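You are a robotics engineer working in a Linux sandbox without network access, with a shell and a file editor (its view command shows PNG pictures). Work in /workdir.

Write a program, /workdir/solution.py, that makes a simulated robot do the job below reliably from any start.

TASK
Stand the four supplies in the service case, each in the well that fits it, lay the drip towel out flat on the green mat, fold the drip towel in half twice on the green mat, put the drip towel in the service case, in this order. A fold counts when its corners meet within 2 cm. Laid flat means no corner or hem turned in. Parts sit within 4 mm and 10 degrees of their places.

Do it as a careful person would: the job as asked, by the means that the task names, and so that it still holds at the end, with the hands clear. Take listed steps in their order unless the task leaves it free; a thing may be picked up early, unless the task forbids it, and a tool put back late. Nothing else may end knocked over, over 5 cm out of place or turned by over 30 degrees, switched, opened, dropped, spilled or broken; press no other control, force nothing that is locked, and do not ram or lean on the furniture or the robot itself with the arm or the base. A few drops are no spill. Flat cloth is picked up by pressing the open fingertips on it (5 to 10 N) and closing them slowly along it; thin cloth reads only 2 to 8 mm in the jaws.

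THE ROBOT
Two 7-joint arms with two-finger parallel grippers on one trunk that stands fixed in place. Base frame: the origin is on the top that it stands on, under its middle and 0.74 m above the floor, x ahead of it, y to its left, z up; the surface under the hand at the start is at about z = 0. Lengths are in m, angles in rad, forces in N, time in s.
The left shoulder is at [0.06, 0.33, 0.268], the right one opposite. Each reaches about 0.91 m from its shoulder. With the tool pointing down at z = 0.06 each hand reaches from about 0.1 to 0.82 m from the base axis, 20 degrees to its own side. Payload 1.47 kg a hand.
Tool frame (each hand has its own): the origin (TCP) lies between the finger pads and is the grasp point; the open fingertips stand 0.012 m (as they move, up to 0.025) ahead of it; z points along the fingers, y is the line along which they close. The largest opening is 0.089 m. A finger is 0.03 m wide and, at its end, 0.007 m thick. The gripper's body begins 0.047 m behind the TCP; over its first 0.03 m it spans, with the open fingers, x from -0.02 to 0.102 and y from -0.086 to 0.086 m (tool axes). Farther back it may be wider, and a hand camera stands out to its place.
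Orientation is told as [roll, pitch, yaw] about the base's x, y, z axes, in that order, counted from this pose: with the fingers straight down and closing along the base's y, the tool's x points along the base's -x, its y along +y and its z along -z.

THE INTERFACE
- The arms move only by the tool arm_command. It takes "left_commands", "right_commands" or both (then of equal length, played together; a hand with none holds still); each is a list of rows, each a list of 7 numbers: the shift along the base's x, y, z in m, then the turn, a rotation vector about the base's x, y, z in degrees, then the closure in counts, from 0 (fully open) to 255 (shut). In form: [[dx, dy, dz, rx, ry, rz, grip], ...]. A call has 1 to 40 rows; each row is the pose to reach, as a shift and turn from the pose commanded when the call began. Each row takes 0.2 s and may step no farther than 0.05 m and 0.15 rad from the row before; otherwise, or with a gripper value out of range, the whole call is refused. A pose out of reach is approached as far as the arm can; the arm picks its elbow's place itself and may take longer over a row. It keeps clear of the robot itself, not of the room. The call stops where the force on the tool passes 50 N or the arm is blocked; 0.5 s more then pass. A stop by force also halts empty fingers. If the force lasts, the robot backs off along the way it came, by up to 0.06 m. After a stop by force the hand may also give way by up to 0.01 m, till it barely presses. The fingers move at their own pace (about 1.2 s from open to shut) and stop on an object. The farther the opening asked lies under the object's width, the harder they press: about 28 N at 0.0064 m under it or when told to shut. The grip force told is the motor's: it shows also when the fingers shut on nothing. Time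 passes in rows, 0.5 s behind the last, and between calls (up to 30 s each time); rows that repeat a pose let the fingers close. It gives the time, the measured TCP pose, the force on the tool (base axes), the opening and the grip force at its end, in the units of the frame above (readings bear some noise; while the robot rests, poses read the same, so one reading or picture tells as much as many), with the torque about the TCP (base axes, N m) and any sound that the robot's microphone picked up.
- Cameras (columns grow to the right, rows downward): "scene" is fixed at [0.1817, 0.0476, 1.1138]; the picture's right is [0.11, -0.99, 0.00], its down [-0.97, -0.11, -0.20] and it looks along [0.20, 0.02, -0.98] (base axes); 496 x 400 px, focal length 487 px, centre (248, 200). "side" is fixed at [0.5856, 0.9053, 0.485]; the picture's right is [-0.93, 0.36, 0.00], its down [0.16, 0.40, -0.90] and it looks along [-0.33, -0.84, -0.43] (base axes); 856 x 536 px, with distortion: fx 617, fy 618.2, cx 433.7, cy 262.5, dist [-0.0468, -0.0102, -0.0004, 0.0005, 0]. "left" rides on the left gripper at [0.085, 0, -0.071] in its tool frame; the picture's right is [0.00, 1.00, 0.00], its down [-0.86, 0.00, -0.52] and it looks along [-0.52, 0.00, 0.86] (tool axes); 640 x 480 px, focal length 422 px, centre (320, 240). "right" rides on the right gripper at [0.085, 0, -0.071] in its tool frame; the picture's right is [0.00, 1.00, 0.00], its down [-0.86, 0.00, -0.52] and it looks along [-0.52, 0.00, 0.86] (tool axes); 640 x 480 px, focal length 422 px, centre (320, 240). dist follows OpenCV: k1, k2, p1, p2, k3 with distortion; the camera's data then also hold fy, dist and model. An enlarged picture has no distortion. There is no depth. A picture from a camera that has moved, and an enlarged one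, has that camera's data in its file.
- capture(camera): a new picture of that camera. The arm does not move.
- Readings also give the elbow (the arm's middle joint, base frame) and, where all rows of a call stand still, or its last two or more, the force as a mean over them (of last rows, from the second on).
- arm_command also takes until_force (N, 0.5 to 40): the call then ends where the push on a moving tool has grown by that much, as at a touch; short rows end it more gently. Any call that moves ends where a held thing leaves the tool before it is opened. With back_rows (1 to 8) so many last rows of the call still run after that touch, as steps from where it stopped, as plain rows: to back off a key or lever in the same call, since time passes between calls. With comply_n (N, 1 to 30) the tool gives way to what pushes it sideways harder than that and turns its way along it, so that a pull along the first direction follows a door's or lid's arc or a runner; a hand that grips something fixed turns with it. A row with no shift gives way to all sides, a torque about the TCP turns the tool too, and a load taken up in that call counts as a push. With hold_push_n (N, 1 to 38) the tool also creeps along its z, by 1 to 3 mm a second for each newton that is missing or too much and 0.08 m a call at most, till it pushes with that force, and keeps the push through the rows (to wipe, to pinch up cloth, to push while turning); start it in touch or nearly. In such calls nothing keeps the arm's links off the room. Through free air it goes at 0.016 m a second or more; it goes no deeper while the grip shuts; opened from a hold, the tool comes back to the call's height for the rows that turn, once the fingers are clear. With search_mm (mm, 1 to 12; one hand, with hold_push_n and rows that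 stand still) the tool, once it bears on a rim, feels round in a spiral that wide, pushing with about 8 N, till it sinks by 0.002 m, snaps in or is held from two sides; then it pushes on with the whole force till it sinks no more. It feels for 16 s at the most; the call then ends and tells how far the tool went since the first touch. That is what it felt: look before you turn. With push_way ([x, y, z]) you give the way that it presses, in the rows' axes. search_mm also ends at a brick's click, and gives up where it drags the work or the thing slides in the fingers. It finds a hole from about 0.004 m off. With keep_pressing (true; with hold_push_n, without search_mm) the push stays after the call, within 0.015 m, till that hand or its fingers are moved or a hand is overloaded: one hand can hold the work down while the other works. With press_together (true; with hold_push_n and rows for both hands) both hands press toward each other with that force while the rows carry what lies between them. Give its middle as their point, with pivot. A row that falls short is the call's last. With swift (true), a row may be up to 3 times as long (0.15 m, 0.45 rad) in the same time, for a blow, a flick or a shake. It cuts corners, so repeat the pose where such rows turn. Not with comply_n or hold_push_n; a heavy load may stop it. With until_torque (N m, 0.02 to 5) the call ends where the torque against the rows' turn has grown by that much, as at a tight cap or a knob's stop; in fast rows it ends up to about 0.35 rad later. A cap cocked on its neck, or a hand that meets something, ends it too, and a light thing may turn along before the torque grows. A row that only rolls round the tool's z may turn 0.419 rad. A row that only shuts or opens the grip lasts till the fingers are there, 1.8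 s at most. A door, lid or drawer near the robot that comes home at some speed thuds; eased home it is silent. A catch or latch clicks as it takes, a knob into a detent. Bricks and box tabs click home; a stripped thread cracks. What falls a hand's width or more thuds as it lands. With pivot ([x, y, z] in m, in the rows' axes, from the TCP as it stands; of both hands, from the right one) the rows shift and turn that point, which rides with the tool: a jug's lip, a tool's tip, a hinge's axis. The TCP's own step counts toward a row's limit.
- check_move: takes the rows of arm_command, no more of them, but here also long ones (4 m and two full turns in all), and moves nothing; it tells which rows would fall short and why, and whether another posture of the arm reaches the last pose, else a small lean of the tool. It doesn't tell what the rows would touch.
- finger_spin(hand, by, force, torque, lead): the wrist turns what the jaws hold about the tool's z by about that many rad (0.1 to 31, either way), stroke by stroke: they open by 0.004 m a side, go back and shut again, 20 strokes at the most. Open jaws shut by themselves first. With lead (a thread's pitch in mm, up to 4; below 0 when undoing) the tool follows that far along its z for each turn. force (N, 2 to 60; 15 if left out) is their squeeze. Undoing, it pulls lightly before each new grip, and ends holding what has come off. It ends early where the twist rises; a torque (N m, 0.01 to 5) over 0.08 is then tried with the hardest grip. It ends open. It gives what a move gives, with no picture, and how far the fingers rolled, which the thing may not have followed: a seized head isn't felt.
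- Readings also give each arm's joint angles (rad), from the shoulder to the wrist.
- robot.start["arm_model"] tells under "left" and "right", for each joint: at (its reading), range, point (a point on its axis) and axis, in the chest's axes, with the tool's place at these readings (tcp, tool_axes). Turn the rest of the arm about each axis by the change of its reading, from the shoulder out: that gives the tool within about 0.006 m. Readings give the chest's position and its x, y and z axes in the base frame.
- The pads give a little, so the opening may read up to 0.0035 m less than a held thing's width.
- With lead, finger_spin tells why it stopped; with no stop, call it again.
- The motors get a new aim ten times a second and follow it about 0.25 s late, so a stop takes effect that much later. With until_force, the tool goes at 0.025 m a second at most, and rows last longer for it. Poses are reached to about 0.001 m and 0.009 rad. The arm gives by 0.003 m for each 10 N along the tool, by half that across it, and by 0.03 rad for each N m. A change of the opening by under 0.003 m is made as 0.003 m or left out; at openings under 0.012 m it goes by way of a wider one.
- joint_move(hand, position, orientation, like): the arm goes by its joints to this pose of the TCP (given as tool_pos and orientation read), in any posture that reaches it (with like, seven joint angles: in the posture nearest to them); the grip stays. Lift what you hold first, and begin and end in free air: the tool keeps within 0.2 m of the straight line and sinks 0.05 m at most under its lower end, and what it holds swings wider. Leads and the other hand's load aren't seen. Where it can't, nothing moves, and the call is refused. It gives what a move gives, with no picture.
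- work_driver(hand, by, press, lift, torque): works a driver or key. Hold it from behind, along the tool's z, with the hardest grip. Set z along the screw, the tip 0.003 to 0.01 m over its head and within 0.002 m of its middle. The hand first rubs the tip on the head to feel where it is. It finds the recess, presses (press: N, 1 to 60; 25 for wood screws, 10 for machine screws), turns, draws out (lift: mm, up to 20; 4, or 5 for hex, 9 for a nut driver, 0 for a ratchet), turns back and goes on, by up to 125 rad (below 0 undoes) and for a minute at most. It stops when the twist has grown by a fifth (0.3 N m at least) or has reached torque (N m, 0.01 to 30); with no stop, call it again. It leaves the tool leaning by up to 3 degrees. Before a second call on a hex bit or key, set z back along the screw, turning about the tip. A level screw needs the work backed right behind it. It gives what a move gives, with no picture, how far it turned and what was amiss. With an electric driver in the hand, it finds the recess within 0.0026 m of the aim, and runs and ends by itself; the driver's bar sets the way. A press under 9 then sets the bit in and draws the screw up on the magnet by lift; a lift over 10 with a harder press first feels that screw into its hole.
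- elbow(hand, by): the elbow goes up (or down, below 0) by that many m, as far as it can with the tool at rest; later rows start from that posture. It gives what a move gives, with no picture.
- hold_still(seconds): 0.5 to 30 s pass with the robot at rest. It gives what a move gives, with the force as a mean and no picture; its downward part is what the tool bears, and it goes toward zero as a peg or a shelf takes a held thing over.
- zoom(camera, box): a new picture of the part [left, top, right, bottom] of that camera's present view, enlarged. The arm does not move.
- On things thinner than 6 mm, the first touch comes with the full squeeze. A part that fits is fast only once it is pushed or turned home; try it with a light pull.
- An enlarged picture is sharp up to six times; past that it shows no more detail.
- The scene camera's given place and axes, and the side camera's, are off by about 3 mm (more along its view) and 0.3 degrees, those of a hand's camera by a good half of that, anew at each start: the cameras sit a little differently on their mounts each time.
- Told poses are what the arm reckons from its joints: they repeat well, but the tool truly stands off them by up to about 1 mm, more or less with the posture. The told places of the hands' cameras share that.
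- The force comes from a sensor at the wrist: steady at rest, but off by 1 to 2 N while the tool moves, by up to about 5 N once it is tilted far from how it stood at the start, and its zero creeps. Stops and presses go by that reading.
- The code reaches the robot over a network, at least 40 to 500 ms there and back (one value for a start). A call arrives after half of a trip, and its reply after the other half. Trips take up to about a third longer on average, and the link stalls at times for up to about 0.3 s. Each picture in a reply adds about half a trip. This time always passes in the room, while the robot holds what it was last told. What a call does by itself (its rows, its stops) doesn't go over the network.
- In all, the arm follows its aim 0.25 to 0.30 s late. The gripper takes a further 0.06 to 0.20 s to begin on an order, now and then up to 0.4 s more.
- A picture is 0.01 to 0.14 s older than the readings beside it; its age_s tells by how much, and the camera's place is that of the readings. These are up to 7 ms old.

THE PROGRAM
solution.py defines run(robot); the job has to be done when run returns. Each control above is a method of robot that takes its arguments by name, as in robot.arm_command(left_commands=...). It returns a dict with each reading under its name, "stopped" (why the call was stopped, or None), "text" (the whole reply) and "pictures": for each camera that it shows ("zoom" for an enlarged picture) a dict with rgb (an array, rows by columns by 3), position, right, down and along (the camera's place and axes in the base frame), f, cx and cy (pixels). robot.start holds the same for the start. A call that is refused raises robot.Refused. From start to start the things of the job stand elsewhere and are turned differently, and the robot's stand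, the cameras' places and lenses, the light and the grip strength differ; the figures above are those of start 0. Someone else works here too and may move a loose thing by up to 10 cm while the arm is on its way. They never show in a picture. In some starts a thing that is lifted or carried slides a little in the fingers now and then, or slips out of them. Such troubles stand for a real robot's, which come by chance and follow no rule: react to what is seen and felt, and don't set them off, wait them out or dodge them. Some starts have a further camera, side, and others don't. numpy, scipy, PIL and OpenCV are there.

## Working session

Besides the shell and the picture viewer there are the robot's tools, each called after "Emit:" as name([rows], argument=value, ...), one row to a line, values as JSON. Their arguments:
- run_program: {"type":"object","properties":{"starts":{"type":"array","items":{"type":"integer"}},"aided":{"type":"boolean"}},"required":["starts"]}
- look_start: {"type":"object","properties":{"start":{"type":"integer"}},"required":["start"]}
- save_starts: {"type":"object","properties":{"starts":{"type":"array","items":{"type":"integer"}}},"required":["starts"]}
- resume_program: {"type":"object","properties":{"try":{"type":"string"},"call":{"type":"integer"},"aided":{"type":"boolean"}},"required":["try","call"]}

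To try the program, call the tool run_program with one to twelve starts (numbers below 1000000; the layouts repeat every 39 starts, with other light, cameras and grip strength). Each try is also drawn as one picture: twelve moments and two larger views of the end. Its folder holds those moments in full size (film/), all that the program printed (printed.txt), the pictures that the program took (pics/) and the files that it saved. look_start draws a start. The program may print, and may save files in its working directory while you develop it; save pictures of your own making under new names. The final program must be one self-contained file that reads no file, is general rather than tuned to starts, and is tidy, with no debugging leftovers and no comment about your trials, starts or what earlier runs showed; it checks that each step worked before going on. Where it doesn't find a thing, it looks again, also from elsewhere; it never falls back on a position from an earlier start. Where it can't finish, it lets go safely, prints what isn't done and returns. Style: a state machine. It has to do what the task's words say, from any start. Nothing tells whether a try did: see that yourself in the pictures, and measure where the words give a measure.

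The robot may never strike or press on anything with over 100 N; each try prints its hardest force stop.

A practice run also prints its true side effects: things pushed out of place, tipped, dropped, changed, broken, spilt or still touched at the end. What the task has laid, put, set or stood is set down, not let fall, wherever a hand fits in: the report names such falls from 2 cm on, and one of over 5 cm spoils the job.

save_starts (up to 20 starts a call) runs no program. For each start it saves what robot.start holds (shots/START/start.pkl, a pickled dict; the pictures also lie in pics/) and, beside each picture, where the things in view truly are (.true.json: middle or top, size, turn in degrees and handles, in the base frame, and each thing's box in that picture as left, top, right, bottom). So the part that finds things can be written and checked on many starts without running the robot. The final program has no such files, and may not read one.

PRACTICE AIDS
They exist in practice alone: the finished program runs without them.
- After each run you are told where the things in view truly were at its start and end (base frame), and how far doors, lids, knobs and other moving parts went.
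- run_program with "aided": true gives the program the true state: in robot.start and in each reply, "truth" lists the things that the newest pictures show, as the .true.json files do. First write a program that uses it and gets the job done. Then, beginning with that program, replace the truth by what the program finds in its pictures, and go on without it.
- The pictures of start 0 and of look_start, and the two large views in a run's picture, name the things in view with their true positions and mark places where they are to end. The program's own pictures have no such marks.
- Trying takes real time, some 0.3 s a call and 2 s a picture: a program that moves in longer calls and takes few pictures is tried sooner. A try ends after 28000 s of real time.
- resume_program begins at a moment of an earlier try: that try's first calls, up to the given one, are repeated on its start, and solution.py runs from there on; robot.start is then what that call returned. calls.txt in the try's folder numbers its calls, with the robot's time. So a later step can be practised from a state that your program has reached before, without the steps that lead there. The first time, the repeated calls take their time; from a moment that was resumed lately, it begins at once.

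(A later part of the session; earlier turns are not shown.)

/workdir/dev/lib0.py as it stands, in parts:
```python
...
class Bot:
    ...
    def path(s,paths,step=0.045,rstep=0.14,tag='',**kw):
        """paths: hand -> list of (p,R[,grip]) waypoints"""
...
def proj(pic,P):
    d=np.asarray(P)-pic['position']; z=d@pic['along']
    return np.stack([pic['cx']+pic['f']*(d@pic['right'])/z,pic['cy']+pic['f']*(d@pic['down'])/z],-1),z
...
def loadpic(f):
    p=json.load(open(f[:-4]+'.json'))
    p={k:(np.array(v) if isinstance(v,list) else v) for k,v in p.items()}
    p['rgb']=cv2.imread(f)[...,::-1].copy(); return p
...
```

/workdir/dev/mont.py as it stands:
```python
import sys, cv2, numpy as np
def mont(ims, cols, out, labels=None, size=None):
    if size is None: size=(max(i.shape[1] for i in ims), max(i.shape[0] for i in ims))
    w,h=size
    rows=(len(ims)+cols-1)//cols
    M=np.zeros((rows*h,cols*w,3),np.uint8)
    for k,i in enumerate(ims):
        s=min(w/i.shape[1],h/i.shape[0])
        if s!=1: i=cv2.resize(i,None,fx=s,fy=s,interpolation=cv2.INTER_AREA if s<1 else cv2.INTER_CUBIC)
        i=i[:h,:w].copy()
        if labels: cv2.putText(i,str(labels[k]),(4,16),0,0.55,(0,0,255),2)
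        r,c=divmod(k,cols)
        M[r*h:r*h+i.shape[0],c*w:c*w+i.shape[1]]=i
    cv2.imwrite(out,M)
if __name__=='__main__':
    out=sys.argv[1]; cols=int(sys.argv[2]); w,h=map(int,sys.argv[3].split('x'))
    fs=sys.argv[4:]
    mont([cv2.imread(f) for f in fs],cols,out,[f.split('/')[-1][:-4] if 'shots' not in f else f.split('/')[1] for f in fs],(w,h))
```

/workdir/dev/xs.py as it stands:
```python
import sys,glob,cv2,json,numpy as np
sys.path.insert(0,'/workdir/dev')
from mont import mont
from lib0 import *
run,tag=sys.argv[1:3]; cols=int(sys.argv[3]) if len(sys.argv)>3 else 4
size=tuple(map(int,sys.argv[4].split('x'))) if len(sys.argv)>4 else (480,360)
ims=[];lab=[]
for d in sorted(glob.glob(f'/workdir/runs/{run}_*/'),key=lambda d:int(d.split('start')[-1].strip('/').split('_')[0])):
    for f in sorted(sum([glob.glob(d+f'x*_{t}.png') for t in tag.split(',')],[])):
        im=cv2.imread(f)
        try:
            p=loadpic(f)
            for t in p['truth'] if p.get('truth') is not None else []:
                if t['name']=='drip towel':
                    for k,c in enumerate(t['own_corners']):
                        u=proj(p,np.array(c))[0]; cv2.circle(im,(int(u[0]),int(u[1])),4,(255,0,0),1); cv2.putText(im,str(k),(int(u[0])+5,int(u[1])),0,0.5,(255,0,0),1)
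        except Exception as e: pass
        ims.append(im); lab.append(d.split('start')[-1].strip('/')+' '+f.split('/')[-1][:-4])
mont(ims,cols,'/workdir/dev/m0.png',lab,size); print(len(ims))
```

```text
{'name': 'drip towel', 'centre': [0.364, -0.076, 0.014], 'corners': [[0.475, -0.107, 0.001], [0.358, 0.095, 0.001], [0.255, -0.061, 0.001], [0.339, -0.255, 0.01]], 'top_z': 0.053, 'own_corners': [[0.429, -0.117, 0.001], [0.385, 0.06, 0.002], [0.257, -0.013, 0.001], [0.372, -0.255, 0.018]], 'lies_open': 0.5}

start 7: the program ran to its end; ended at 26 s after 10 calls; force stops 0; side effects: drip towel is still touched; picture: runs/005_start7/film.png
truly, at the start (base frame, m): service case middle [0.355, 0.39, 0.015], turned 90.0 degrees; inhibitor bottle middle [0.548, 0.437, 0.04], turned 99.0 degrees; dye dropper middle [0.54, 0.488, 0.036], turned 99.0 degrees; test strip tub middle [0.567, 0.325, 0.032], turned 99.0 degrees; power bridge middle [0.557, 0.382, 0.024], turned 149.0 degrees; drip towel middle [0.47, -0.244, 0.019], its own corners [[0.535, -0.249, 0.001], [0.468, -0.167, 0.001], [0.426, -0.16, 0.001], [0.395, -0.387, 0.001]], 28% lying open; green mat top [0.37, 0.065, 0.0], turned -90.0 degrees; service case top [0.331, 0.39, 0.004], turned 90.0 degrees; brown supply tray middle [0.553, 0.409, 0.005], turned 99.0 degrees; fan nut middle [0.404, 0.57, 0.012], turned -90.0 degrees; fan nut middle [0.446, 0.57, 0.012], turned -90.0 degrees; fan nut middle [0.362, 0.57, 0.012], turned -90.0 degrees; fan nut middle [0.488, 0.57, 0.012], turned -90.0 degrees; fan hub middle [0.298, 0.57, 0.014], turned 90.0 degrees
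truly, at the end (base frame, m): service case middle [0.355, 0.39, 0.015], turned 90.0 degrees; inhibitor bottle middle [0.548, 0.437, 0.04], turned 99.0 degrees; dye dropper middle [0.54, 0.488, 0.036], turned 99.0 degrees; test strip tub middle [0.567, 0.325, 0.032], turned 99.0 degrees; power bridge middle [0.557, 0.382, 0.024], turned 149.0 degrees; drip towel middle [0.38, -0.041, 0.015], its own corners [[0.362, -0.038, 0.001], [0.34, 0.1, 0.001], [0.304, -0.08, 0.001], [0.413, -0.227, 0.018]], 40% lying open; green mat top [0.37, 0.065, 0.0], turned -90.0 degrees; service case top [0.331, 0.39, 0.004], turned 90.0 degrees
[3.2]  (4)  | l [0.36  0.395 0.3   0.    0.003 1.569] F=[0.6, -0.2, 0.2] w=0.0889 g=0.1 q7=-1.487 | r [ 0.49  -0.28   0.315 -0.005  0.546 -1.576] F=[-0.2, -0.4, 0.2] w=0.0889 g=0.0 q7=-1.827
[6.5] down (5)  | r [ 0.369 -0.342  0.032  0.004 -0.003 -0.48 ] F=[0.0, -0.2, -0.2] w=0.0499 g=0.0 q7=-2.655
[10.7] pinch (22)  | r [ 0.372 -0.341  0.026  0.005 -0.002 -0.485] F=[0.6, 0.3, 6.6] w=0.0074 g=19.5 q7=-2.674
[15.2]  (24)  | r [ 0.366  0.117  0.472 -0.003 -0.003  0.002] F=[-0.2, -0.2, 0.0] w=0.0074 g=19.2 q7=-2.129
[16.5]  (6)  | r [ 0.367  0.117  0.472 -0.002 -0.003  0.002] F=[-0.1, -0.2, -0.2] w=0.0074 g=19.5 q7=-2.129
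{'name': 'drip towel', 'centre': [0.377, 0.108, 0.264], 'corners': [[0.463, 0.071, 0.166], [0.412, 0.153, 0.102], [0.315, 0.141, 0.226], [0.306, 0.048, 0.201]], 'top_z': 0.466, 'own_corners': [[0.353, 0.099, 0.166], [0.372, 0.126, 0.067], [0.325, 0.152, 0.226], [0.395, 0.086, 0.452]], 'lies_open': 0.12}
[21.5]  (23)  | r [ 0.37  -0.206  0.04  -0.002  0.     0.001] F=[0.0, -0.1, 0.1] w=0.0074 g=19.5 q7=-2.763
[25.5]  (18)  | l [0.405 0.066 0.396 0.002 0.541 0.003] F=[-0.1, -0.1, 0.0] w=0.0889 g=0.1 q7=-2.665
{'name': 'drip towel', 'centre': [0.38, -0.041, 0.015], 'corners': [[0.413, -0.227, 0.018], [0.427, 0.076, 0.001], [0.31, 0.105, 0.001], [0.355, -0.202, 0.013]], 'top_z': 0.045, 'own_corners': [[0.362, -0.038, 0.001], [0.34, 0.1, 0.001], [0.304, -0.08, 0.001], [0.413, -0.227, 0.018]], 'lies_open': 0.4}

start 8: the program ran to its end; ended at 29 s after 10 calls; force stops 0; side effects: drip towel is still touched; picture: runs/005_start8/film.png
truly, at the start (base frame, m): service case middle [0.355, 0.34, 0.015], turned 90.0 degrees; inhibitor bottle middle [0.569, 0.374, 0.04], turned 92.0 degrees; dye dropper middle [0.567, 0.426, 0.036], turned 92.0 degrees; test strip tub middle [0.573, 0.261, 0.032], turned 92.0 degrees; power bridge middle [0.571, 0.318, 0.024], turned 142.0 degrees; drip towel middle [0.407, -0.294, 0.02], its own corners [[0.46, -0.341, 0.001], [0.435, -0.236, 0.001], [0.395, -0.198, 0.001], [0.277, -0.39, 0.002]], 30% lying open; green mat top [0.37, 0.015, 0.0], turned -90.0 degrees; service case top [0.331, 0.34, 0.004], turned 90.0 degrees; brown supply tray middle [0.57, 0.346, 0.005], turned 92.0 degrees; fan nut middle [0.446, 0.52, 0.012], turned -90.0 degrees; fan nut middle [0.404, 0.52, 0.012], turned -90.0 degrees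; fan nut middle [0.488, 0.52, 0.012], turned -90.0 degrees; fan nut middle [0.362, 0.52, 0.012], turned -90.0 degrees; fan hub middle [0.298, 0.52, 0.014], turned 90.0 degrees; radiator fan middle [0.345, 0.635, 0.013], turned 94.0 degrees; finger guard middle [0.51, 0.645, 0.008], turned 95.0 degrees
truly, at the end (base frame, m): service case middle [0.355, 0.34, 0.015], turned 90.0 degrees; inhibitor bottle middle [0.569, 0.374, 0.04], turned 92.0 degrees; dye dropper middle [0.567, 0.426, 0.036], turned 92.0 degrees; test strip tub middle [0.573, 0.261, 0.032], turned 92.0 degrees; power bridge middle [0.571, 0.318, 0.024], turned 142.0 degrees; drip towel middle [0.346, -0.085, 0.015], its own corners [[0.353, -0.15, 0.001], [0.327, 0.074, 0.001], [0.335, -0.13, 0.001], [0.374, -0.255, 0.002]], 42% lying open; green mat top [0.37, 0.015, 0.0], turned -90.0 degrees; service case top [0.331, 0.34, 0.004], turned 90.0 degrees
[3.2]  (4)  | l [ 0.36   0.345  0.3   -0.004 -0.002  1.572] F=[-0.1, -0.3, 0.0] w=0.0888 g=0.0 q7=-1.246 | r [ 0.426 -0.33   0.315  0.002  0.545 -1.569] F=[-0.2, -0.1, 0.1] w=0.0888 g=0.0 q7=-1.864
[5.7] down (3)  | r [ 0.299 -0.382  0.032 -0.002  0.    -1.43 ] F=[0.2, -0.2, 0.2] w=0.0502 g=0.1 q7=-1.77
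[14.3] pinch (36)  | r [ 0.3   -0.382  0.027  0.003  0.    -1.426] F=[0.4, 0.3, 3.4] w=0.0026 g=2.6 q7=-1.778
[19.5]  (26)  | r [ 0.369  0.095  0.468 -0.003 -0.003 -0.003] F=[-0.1, 0.0, 0.1] w=0.0026 g=2.7 q7=-2.145
[21.5]  (8)  | r [ 0.368  0.095  0.467 -0.005 -0.003 -0.003] F=[0.1, 0.0, 0.0] w=0.0026 g=2.7 q7=-2.142
{'name': 'drip towel', 'centre': [0.348, 0.092, 0.244], 'corners': [[0.396, 0.016, 0.189], [0.341, 0.159, 0.076], [0.262, 0.13, 0.142], [0.332, 0.019, 0.163]], 'top_z': 0.453, 'own_corners': [[0.396, 0.016, 0.189], [0.362, 0.131, 0.052], [0.332, 0.019, 0.163], [0.372, 0.092, 0.428]], 'lies_open': 0.14}
[26.2]  (22)  | r [ 0.37  -0.255  0.04   0.     0.004 -0.004] F=[0.1, -0.1, 0.4] w=0.0026 g=2.9 q7=-2.885
[29.4]  (13)  | l [ 0.406  0.014  0.395  0.002  0.543 -0.004] F=[-0.5, 0.6, 1.0] w=0.0888 g=0.0 q7=-2.644
{'name': 'drip towel', 'centre': [0.346, -0.085, 0.015], 'corners': [[0.374, -0.255, 0.002], [0.387, 0.072, 0.003], [0.325, 0.103, 0.002], [0.336, -0.254, 0.021]], 'top_z': 0.042, 'own_corners': [[0.353, -0.15, 0.001], [0.327, 0.074, 0.001], [0.335, -0.13, 0.001], [0.374, -0.255, 0.002]], 'lies_open': 0.42}

start 9: the program ran to its end; ended at 27 s after 10 calls; force stops 0; side effects: drip towel is still touched; picture: runs/005_start9/film.png
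truly, at the start (base frame, m): service case middle [0.326, 0.342, 0.015], turned -89.0 degrees; inhibitor bottle middle [0.512, 0.348, 0.04], turned 88.0 degrees; dye dropper middle [0.513, 0.4, 0.036], turned 88.0 degrees; test strip tub middle [0.508, 0.235, 0.032], turned 88.0 degrees; power bridge middle [0.51, 0.292, 0.024], turned 138.0 degrees; drip towel middle [0.466, -0.325, 0.021], its own corners [[0.532, -0.344, 0.001], [0.476, -0.245, 0.001], [0.432, -0.243, 0.001], [0.369, -0.433, 0.002]], 27% lying open; green mat top [0.37, -0.035, 0.0], turned -90.0 degrees; service case top [0.35, 0.342, 0.004], turned -89.0 degrees; brown supply tray middle [0.511, 0.32, 0.005], turned 88.0 degrees; fan nut middle [0.404, 0.47, 0.012], turned -90.0 degrees; fan nut middle [0.446, 0.47, 0.012], turned -90.0 degrees; fan nut middle [0.362, 0.47, 0.012], turned -90.0 degrees; fan nut middle [0.488, 0.47, 0.012], turned -90.0 degrees; fan hub middle [0.298, 0.47, 0.014], turned 90.0 degrees
truly, at the end (base frame, m): service case middle [0.326, 0.342, 0.015], turned -89.0 degrees; inhibitor bottle middle [0.512, 0.348, 0.04], turned 88.0 degrees; dye dropper middle [0.513, 0.4, 0.036], turned 88.0 degrees; test strip tub middle [0.508, 0.235, 0.032], turned 88.0 degrees; power bridge middle [0.51, 0.292, 0.024], turned 138.0 degrees; drip towel middle [0.377, -0.127, 0.015], its own corners [[0.441, -0.161, 0.001], [0.379, 0.032, 0.001], [0.381, -0.188, 0.017], [0.368, -0.304, 0.017]], 44% lying open; green mat top [0.37, -0.035, 0.0], turned -90.0 degrees; service case top [0.35, 0.342, 0.004], turned -89.0 degrees; reservoir tube middle [0.205, -0.075, -0.284], turned 90.0 degrees
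[3.2]  (4)  | l [ 0.361  0.295  0.3   -0.002  0.002  1.574] F=[-0.2, -0.2, -0.3] w=0.0888 g=0.0 q7=-1.061 | r [ 0.486 -0.362  0.315 -0.007  0.545 -1.572] F=[-0.9, 0.3, 1.1] w=0.0888 g=0.1 q7=-1.984
[6.2] down (4)  | r [ 0.381 -0.414  0.032  0.009  0.002 -0.487] F=[-0.1, 0.0, 0.2] w=0.05 g=0.0 q7=-2.918
[10.9] pinch (24)  | r [ 0.384 -0.414  0.026  0.011 -0.007 -0.487] F=[-0.8, 0.1, 9.4] w=0.002 g=27.9 q7=-2.943
[15.9]  (25)  | r [ 0.368  0.044  0.467 -0.006  0.005 -0.002] F=[0.1, 0.0, -0.4] w=0.002 g=27.6 q7=-2.229
[17.9]  (9)  | r [ 0.368  0.045  0.466 -0.006  0.005 -0.002] F=[0.1, 0.1, -0.5] w=0.002 g=27.5 q7=-2.225
{'name': 'drip towel', 'centre': [0.372, 0.042, 0.235], 'corners': [[0.458, -0.011, 0.15], [0.411, 0.086, 0.104], [0.286, 0.065, 0.133], [0.338, -0.031, 0.183]], 'top_z': 0.454, 'own_corners': [[0.338, -0.031, 0.183], [0.397, 0.078, 0.035], [0.363, -0.009, 0.171], [0.366, 0.045, 0.443]], 'lies_open': 0.16}
[22.7]  (22)  | r [ 0.37  -0.305  0.039 -0.002  0.002 -0.003] F=[0.0, 0.1, -0.2] w=0.002 g=27.9 q7=-3.007
[26.8]  (19)  | l [ 0.406 -0.035  0.396 -0.002  0.541 -0.002] F=[-0.1, 0.1, -0.6] w=0.0888 g=0.0 q7=-2.498
{'name': 'drip towel', 'centre': [0.377, -0.127, 0.015], 'corners': [[0.439, 0.036, 0.004], [0.374, 0.062, 0.002], [0.262, -0.198, 0.012], [0.391, -0.304, 0.021]], 'top_z': 0.051, 'own_corners': [[0.441, -0.161, 0.001], [0.379, 0.032, 0.001], [0.381, -0.188, 0.017], [0.368, -0.304, 0.017]], 'lies_open': 0.44}

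start 10: the program ran to its end; ended at 30 s after 10 calls; force stops 0; side effects: drip towel is still touched; picture: runs/005_start10/film.png
truly, at the start (base frame, m): service case middle [0.318, 0.259, 0.015], turned -147.0 degrees; inhibitor bottle middle [0.539, 0.3, 0.04], turned 101.0 degrees; dye dropper middle [0.53, 0.351, 0.036], turned 101.0 degrees; test strip tub middle [0.561, 0.189, 0.032], turned 101.0 degrees; power bridge middle [0.55, 0.245, 0.024], turned 151.0 degrees; drip towel middle [0.429, -0.354, 0.019], its own corners [[0.495, -0.382, 0.001], [0.456, -0.285, 0.001], [0.413, -0.263, 0.001], [0.318, -0.468, 0.002]], 30% lying open; green mat top [0.37, -0.035, 0.0], turned -90.0 degrees; service case top [0.331, 0.238, 0.004], turned -147.0 degrees; brown supply tray middle [0.545, 0.272, 0.005], turned 101.0 degrees; fan nut middle [0.404, 0.47, 0.012], turned -90.0 degrees; fan nut middle [0.446, 0.47, 0.012], turned -90.0 degrees; fan nut middle [0.362, 0.47, 0.012], turned -90.0 degrees; fan nut middle [0.488, 0.47, 0.012], turned -90.0 degrees; fan hub middle [0.298, 0.47, 0.014], turned 90.0 degrees
truly, at the end (base frame, m): service case middle [0.318, 0.259, 0.015], turned -147.0 degrees; inhibitor bottle middle [0.539, 0.3, 0.04], turned 101.0 degrees; dye dropper middle [0.53, 0.351, 0.036], turned 101.0 degrees; test strip tub middle [0.561, 0.189, 0.032], turned 101.0 degrees; power bridge middle [0.55, 0.245, 0.024], turned 151.0 degrees; drip towel middle [0.362, -0.143, 0.017], its own corners [[0.474, -0.151, 0.001], [0.377, -0.012, 0.002], [0.33, -0.072, 0.051], [0.375, -0.31, 0.009]], 41% lying open; green mat top [0.37, -0.035, 0.0], turned -90.0 degrees; service case top [0.331, 0.238, 0.004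], turned -147.0 degrees; drain valve middle [0.31, -0.74, 0.024], turned -90.0 degrees
[3.4]  (4)  | l [0.36  0.295 0.3   0.    0.004 1.572] F=[0.0, 0.0, -0.1] w=0.0888 g=0.0 q7=-1.382 | r [ 0.449 -0.39   0.316  0.003  0.545 -1.567] F=[0.0, -0.1, 0.3] w=0.0888 g=0.0 q7=-2.032
[8.9] down (7)  | r [ 0.327 -0.444  0.032  0.    -0.005 -3.705] F=[0.1, -0.1, -0.1] w=0.05 g=0.1 q7=0.113
[13.6] pinch (23)  | r [ 0.329 -0.445  0.026 -0.002  0.002 -3.702] F=[-0.4, 1.1, 7.3] w=0.0024 g=22.3 q7=0.112
[18.2]  (26)  | r [ 0.368  0.047  0.467 -0.002 -0.007 -3.145] F=[0.0, 0.4, -0.6] w=0.0024 g=22.7 q7=1.059
[19.8]  (8)  | r [ 0.368  0.046  0.467 -0.002 -0.005 -3.147] F=[0.1, -0.2, -0.3] w=0.0024 g=22.6 q7=1.056
{'name': 'drip towel', 'centre': [0.372, 0.057, 0.26], 'corners': [[0.487, 0.052, 0.248], [0.493, 0.067, 0.204], [0.296, 0.063, 0.214], [0.292, 0.005, 0.156]], 'top_z': 0.461, 'own_corners': [[0.493, 0.067, 0.204], [0.365, 0.07, 0.059], [0.374, 0.094, 0.203], [0.374, 0.04, 0.435]], 'lies_open': 0.14}
[25.6]  (27)  | r [ 0.37  -0.305  0.04   0.004  0.004 -3.138] F=[-0.1, 0.1, 0.0] w=0.0024 g=22.5 q7=-0.03
[29.5]  (18)  | l [ 0.406 -0.035  0.396  0.     0.538 -0.002] F=[-0.3, 0.0, 1.5] w=0.0888 g=0.0 q7=-2.339
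{'name': 'drip towel', 'centre': [0.362, -0.143, 0.017], 'corners': [[0.478, -0.121, 0.001], [0.352, 0.021, 0.01], [0.331, -0.307, 0.021], [0.409, -0.303, 0.031]], 'top_z': 0.053, 'own_corners': [[0.474, -0.151, 0.001], [0.377, -0.012, 0.002], [0.33, -0.072, 0.051], [0.375, -0.31, 0.009]], 'lies_open': 0.41}

start 36: the program ran to its end; ended at 31 s after 10 calls; force stops 0; side effects: drip towel is still touched; picture: runs/005_start36/film.png
truly, at the start (base frame, m): service case middle [0.319, 0.396, 0.015], turned 84.0 degrees; inhibitor bottle middle [0.534, 0.413, 0.04], turned 106.0 degrees; dye dropper middle [0.519, 0.463, 0.036], turned 106.0 degrees; test strip tub middle [0.565, 0.305, 0.032], turned 106.0 degrees; power bridge middle [0.549, 0.359, 0.024], turned 156.0 degrees; drip towel middle [0.389, -0.239, 0.019], its own corners [[0.458, -0.285, 0.001], [0.424, -0.178, 0.001], [0.374, -0.142, 0.001], [0.241, -0.301, 0.001]], 28% lying open; green mat top [0.37, 0.065, 0.0], turned -90.0 degrees; service case top [0.295, 0.399, 0.004], turned 84.0 degrees; brown supply tray middle [0.541, 0.386, 0.005], turned 106.0 degrees; fan nut middle [0.404, 0.57, 0.012], turned -90.0 degrees; fan nut middle [0.362, 0.57, 0.012], turned -90.0 degrees; fan nut middle [0.446, 0.57, 0.012], turned -90.0 degrees; fan nut middle [0.488, 0.57, 0.012], turned -90.0 degrees; fan hub middle [0.298, 0.57, 0.014], turned 90.0 degrees; radiator fan middle [0.345, 0.685, 0.013], turned 94.0 degrees
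truly, at the end (base frame, m): service case middle [0.319, 0.396, 0.015], turned 84.0 degrees; inhibitor bottle middle [0.534, 0.413, 0.04], turned 106.0 degrees; dye dropper middle [0.519, 0.463, 0.036], turned 106.0 degrees; test strip tub middle [0.565, 0.305, 0.032], turned 106.0 degrees; power bridge middle [0.549, 0.359, 0.024], turned 156.0 degrees; drip towel middle [0.359, -0.056, 0.011], its own corners [[0.422, -0.065, 0.001], [0.391, 0.113, 0.001], [0.318, 0.017, 0.009], [0.361, -0.219, 0.008]], 41% lying open; green mat top [0.37, 0.065, 0.0], turned -90.0 degrees; service case top [0.295, 0.399, 0.004], turned 84.0 degrees
[7.7]  (8)  | l [ 0.36   0.395  0.3   -0.002  0.     1.567] F=[0.0, -0.1, 0.2] w=0.0889 g=0.0 q7=-1.487 | r [ 0.409 -0.275  0.315 -0.002  0.548 -1.571] F=[0.2, 0.1, -0.4] w=0.0889 g=0.1 q7=-1.819
[10.7] down (5)  | r [ 0.276 -0.292  0.032  0.    -0.005 -1.044] F=[0.1, -0.1, 0.4] w=0.05 g=0.0 q7=-1.986
[14.7] pinch (24)  | r [ 0.279 -0.292  0.027  0.009 -0.002 -1.042] F=[0.2, 1.3, 6.9] w=0.0036 g=8.8 q7=-1.998
[17.4]  (19) stopped in row 5 (right hand): the arm was blocked (upper arm on something outside); the commanded p | r [ 0.287 -0.292  0.15  -0.005 -0.002 -1.04 ] F=[-0.1, 0.6, -0.3] w=0.0036 g=8.6 q7=-1.984
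[18.8]  (7)  | r [ 0.287 -0.292  0.15  -0.003 -0.002 -1.04 ] F=[0.0, 0.2, 0.1] w=0.0036 g=8.9 q7=-1.984
{'name': 'drip towel', 'centre': [0.357, -0.258, 0.04], 'corners': [[0.461, -0.196, 0.01], [0.294, -0.195, 0.058], [0.26, -0.286, 0.137], [0.413, -0.297, 0.001]], 'top_z': 0.152, 'own_corners': [[0.413, -0.297, 0.001], [0.435, -0.198, 0.001], [0.358, -0.17, 0.001], [0.269, -0.289, 0.118]], 'lies_open': 0.21}
[27.4]  (48)  | r [ 0.37  -0.205  0.04  -0.002  0.     0.   ] F=[0.0, 0.3, 0.2] w=0.0036 g=8.8 q7=-2.77
[30.8]  (19)  | l [ 0.406  0.064  0.396  0.004  0.543 -0.002] F=[-0.4, -0.4, 0.1] w=0.0889 g=0.2 q7=-2.669
{'name': 'drip towel', 'centre': [0.359, -0.056, 0.011], 'corners': [[0.442, -0.038, 0.001], [0.38, 0.123, 0.002], [0.236, -0.004, 0.004], [0.351, -0.226, 0.026]], 'top_z': 0.042, 'own_corners': [[0.422, -0.065, 0.001], [0.391, 0.113, 0.001], [0.318, 0.017, 0.009], [0.361, -0.219, 0.008]], 'lies_open': 0.41}
```

```bash
cd /workdir; python3 dev/xs.py 005 kite 4 480x360; cp dev/m0.png dev/m1.png;  python3 dev/xs.py 005 start 4 400x300
```

```text
12
12
```

View /workdir/dev/m1.png

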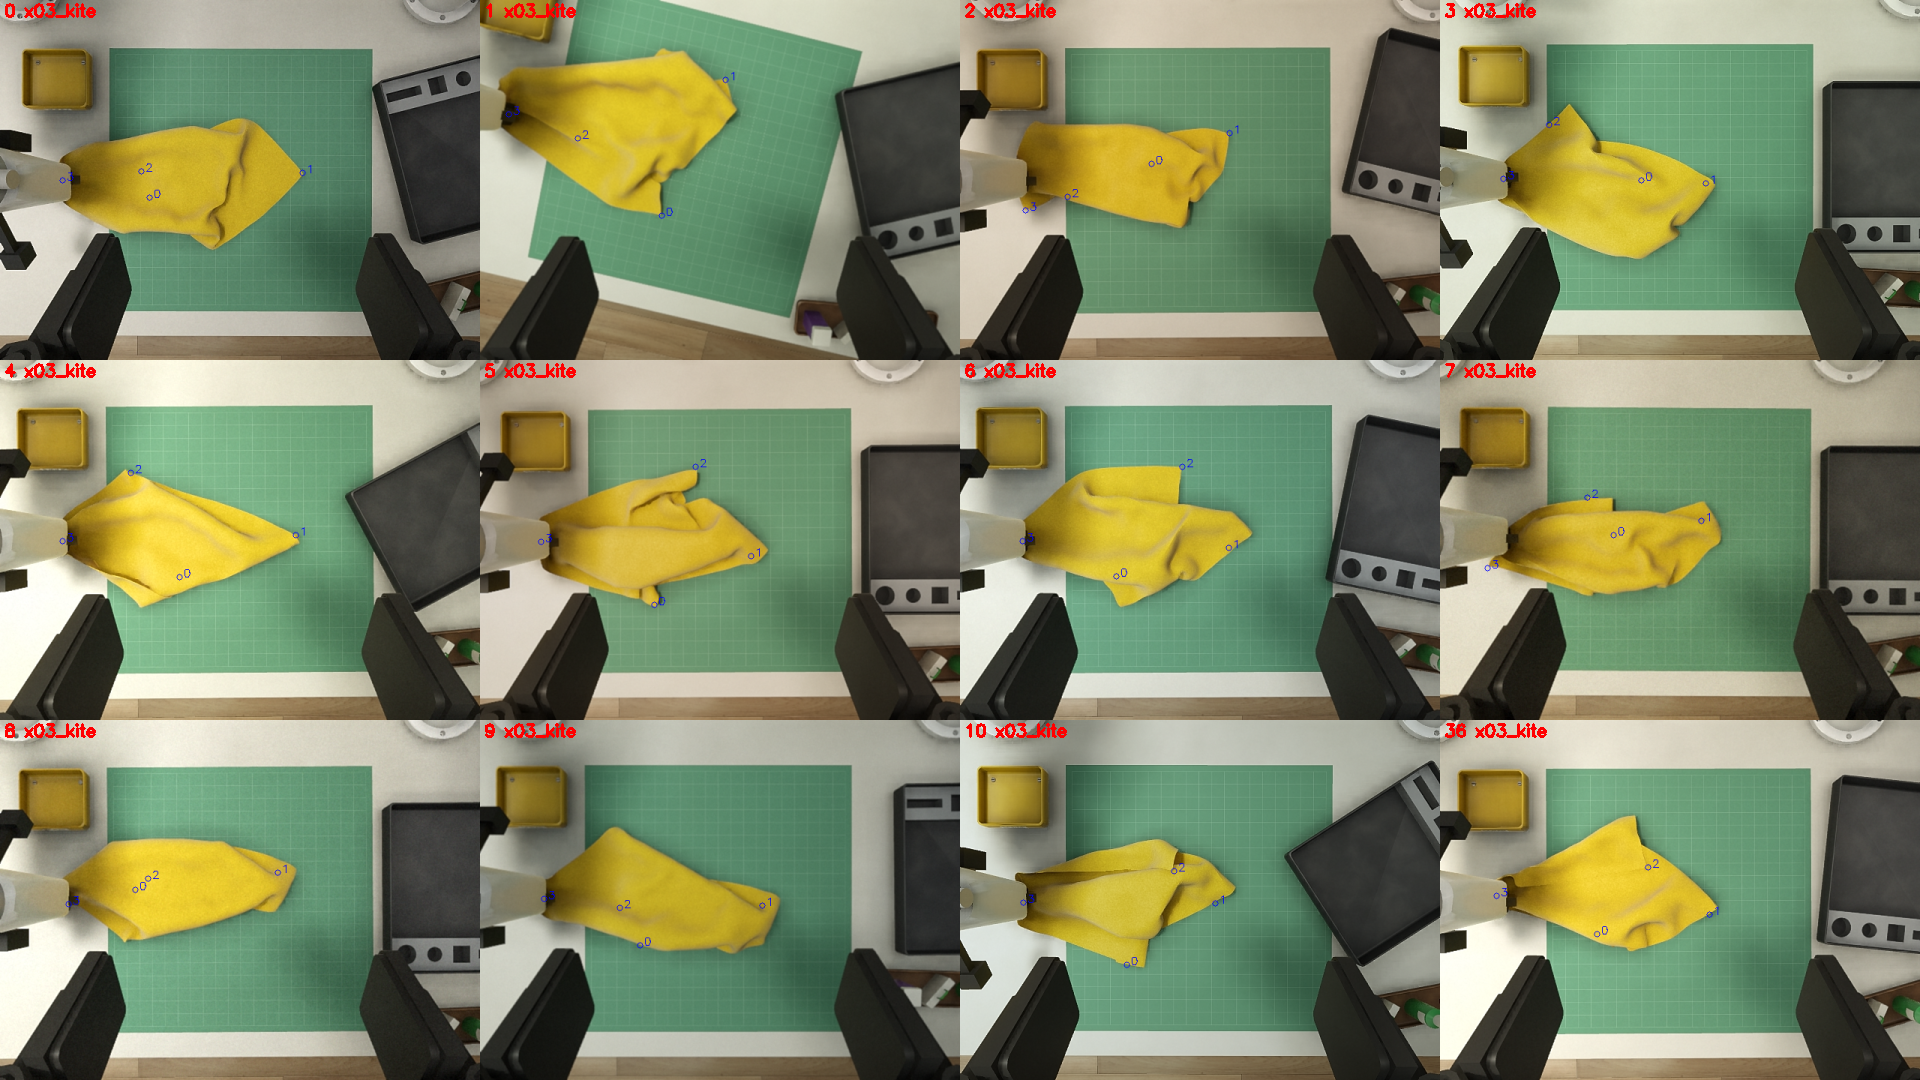

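View /workdir/dev/m0.png

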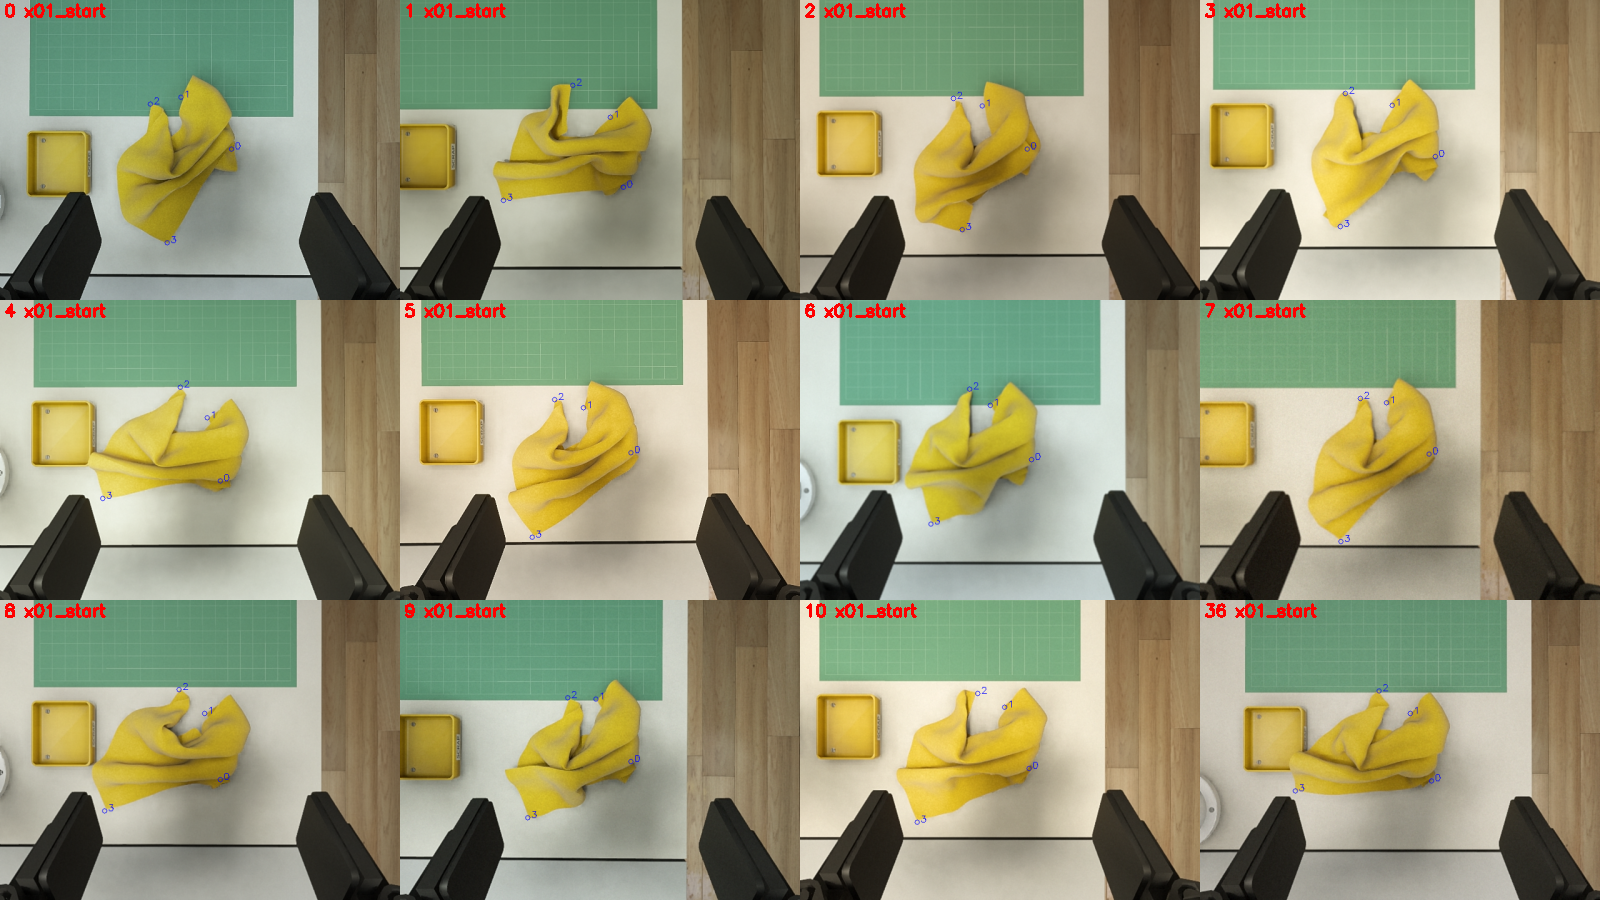

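```bash
cd /workdir; cat > dev/t.py <<'E'
import sys; sys.path.insert(0,'/workdir/dev')
from lib0 import *; from mont import mont
ims=[]
for s in (0,4,5,10):
    p=loadpic(f'runs/005_start{s}/x01_start.png')
    t=[t for t in p['truth'] if t['name']=='drip towel'][0]
    im=cv2.resize(p['rgb'][...,::-1],None,fx=4,fy=4,interpolation=cv2.INTER_CUBIC)
    for c in t['own_corners']:
        u=proj(p,np.array(c))[0]*4; cv2.circle(im,(int(u[0]),int(u[1])),5,(255,0,0),1)
    u=proj(p,np.array(t['own_corners'][1]))[0]*4
    ims.append(im[int(u[1])-200:int(u[1])+200,int(u[0])-260:int(u[0])+220])
mont(ims,4,'dev/m0.png')
E
python3 dev/t.py; tail -3 runs/005_start36/calls.txt
```

```text
8 27.4 s arm_command
9 30.8 s arm_command
10 31.1 s capture
```

View /workdir/dev/m0.png

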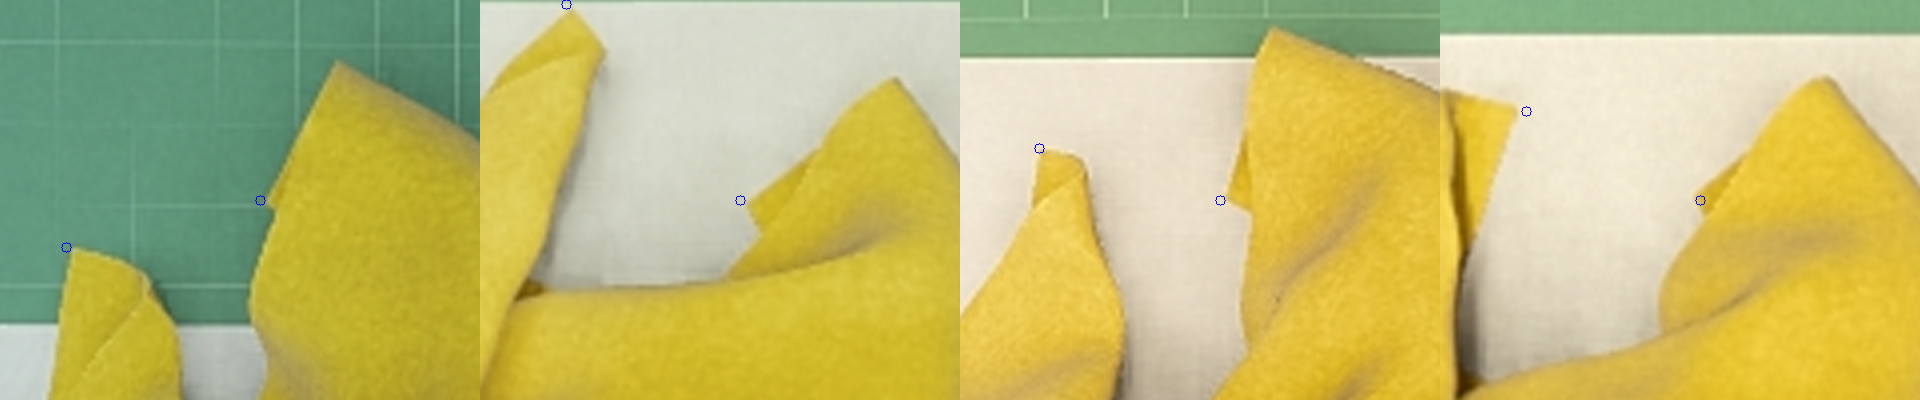

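```bash
cd /workdir; python3 dev/mont.py dev/m1.png 3 640x400 shots/{7,9,36,3,14,25}/pics/000_side.png; python3 - <<'E'
import pickle
for s in (7,9,36,3,14,25):
    p=pickle.load(open(f'shots/{s}/start.pkl','rb'))['pictures']['side']; print(s,p['position'])
E
```

```text
7 [ 0.2615 -0.8269  0.4586]
9 [ 1.2504 -0.0686  0.4122]
36 [ 1.02   -0.4466  0.5423]
3 [ 1.1836 -0.292   0.3918]
14 [0.1401 0.9465 0.3363]
25 [0.6098 0.9019 0.3122]
```

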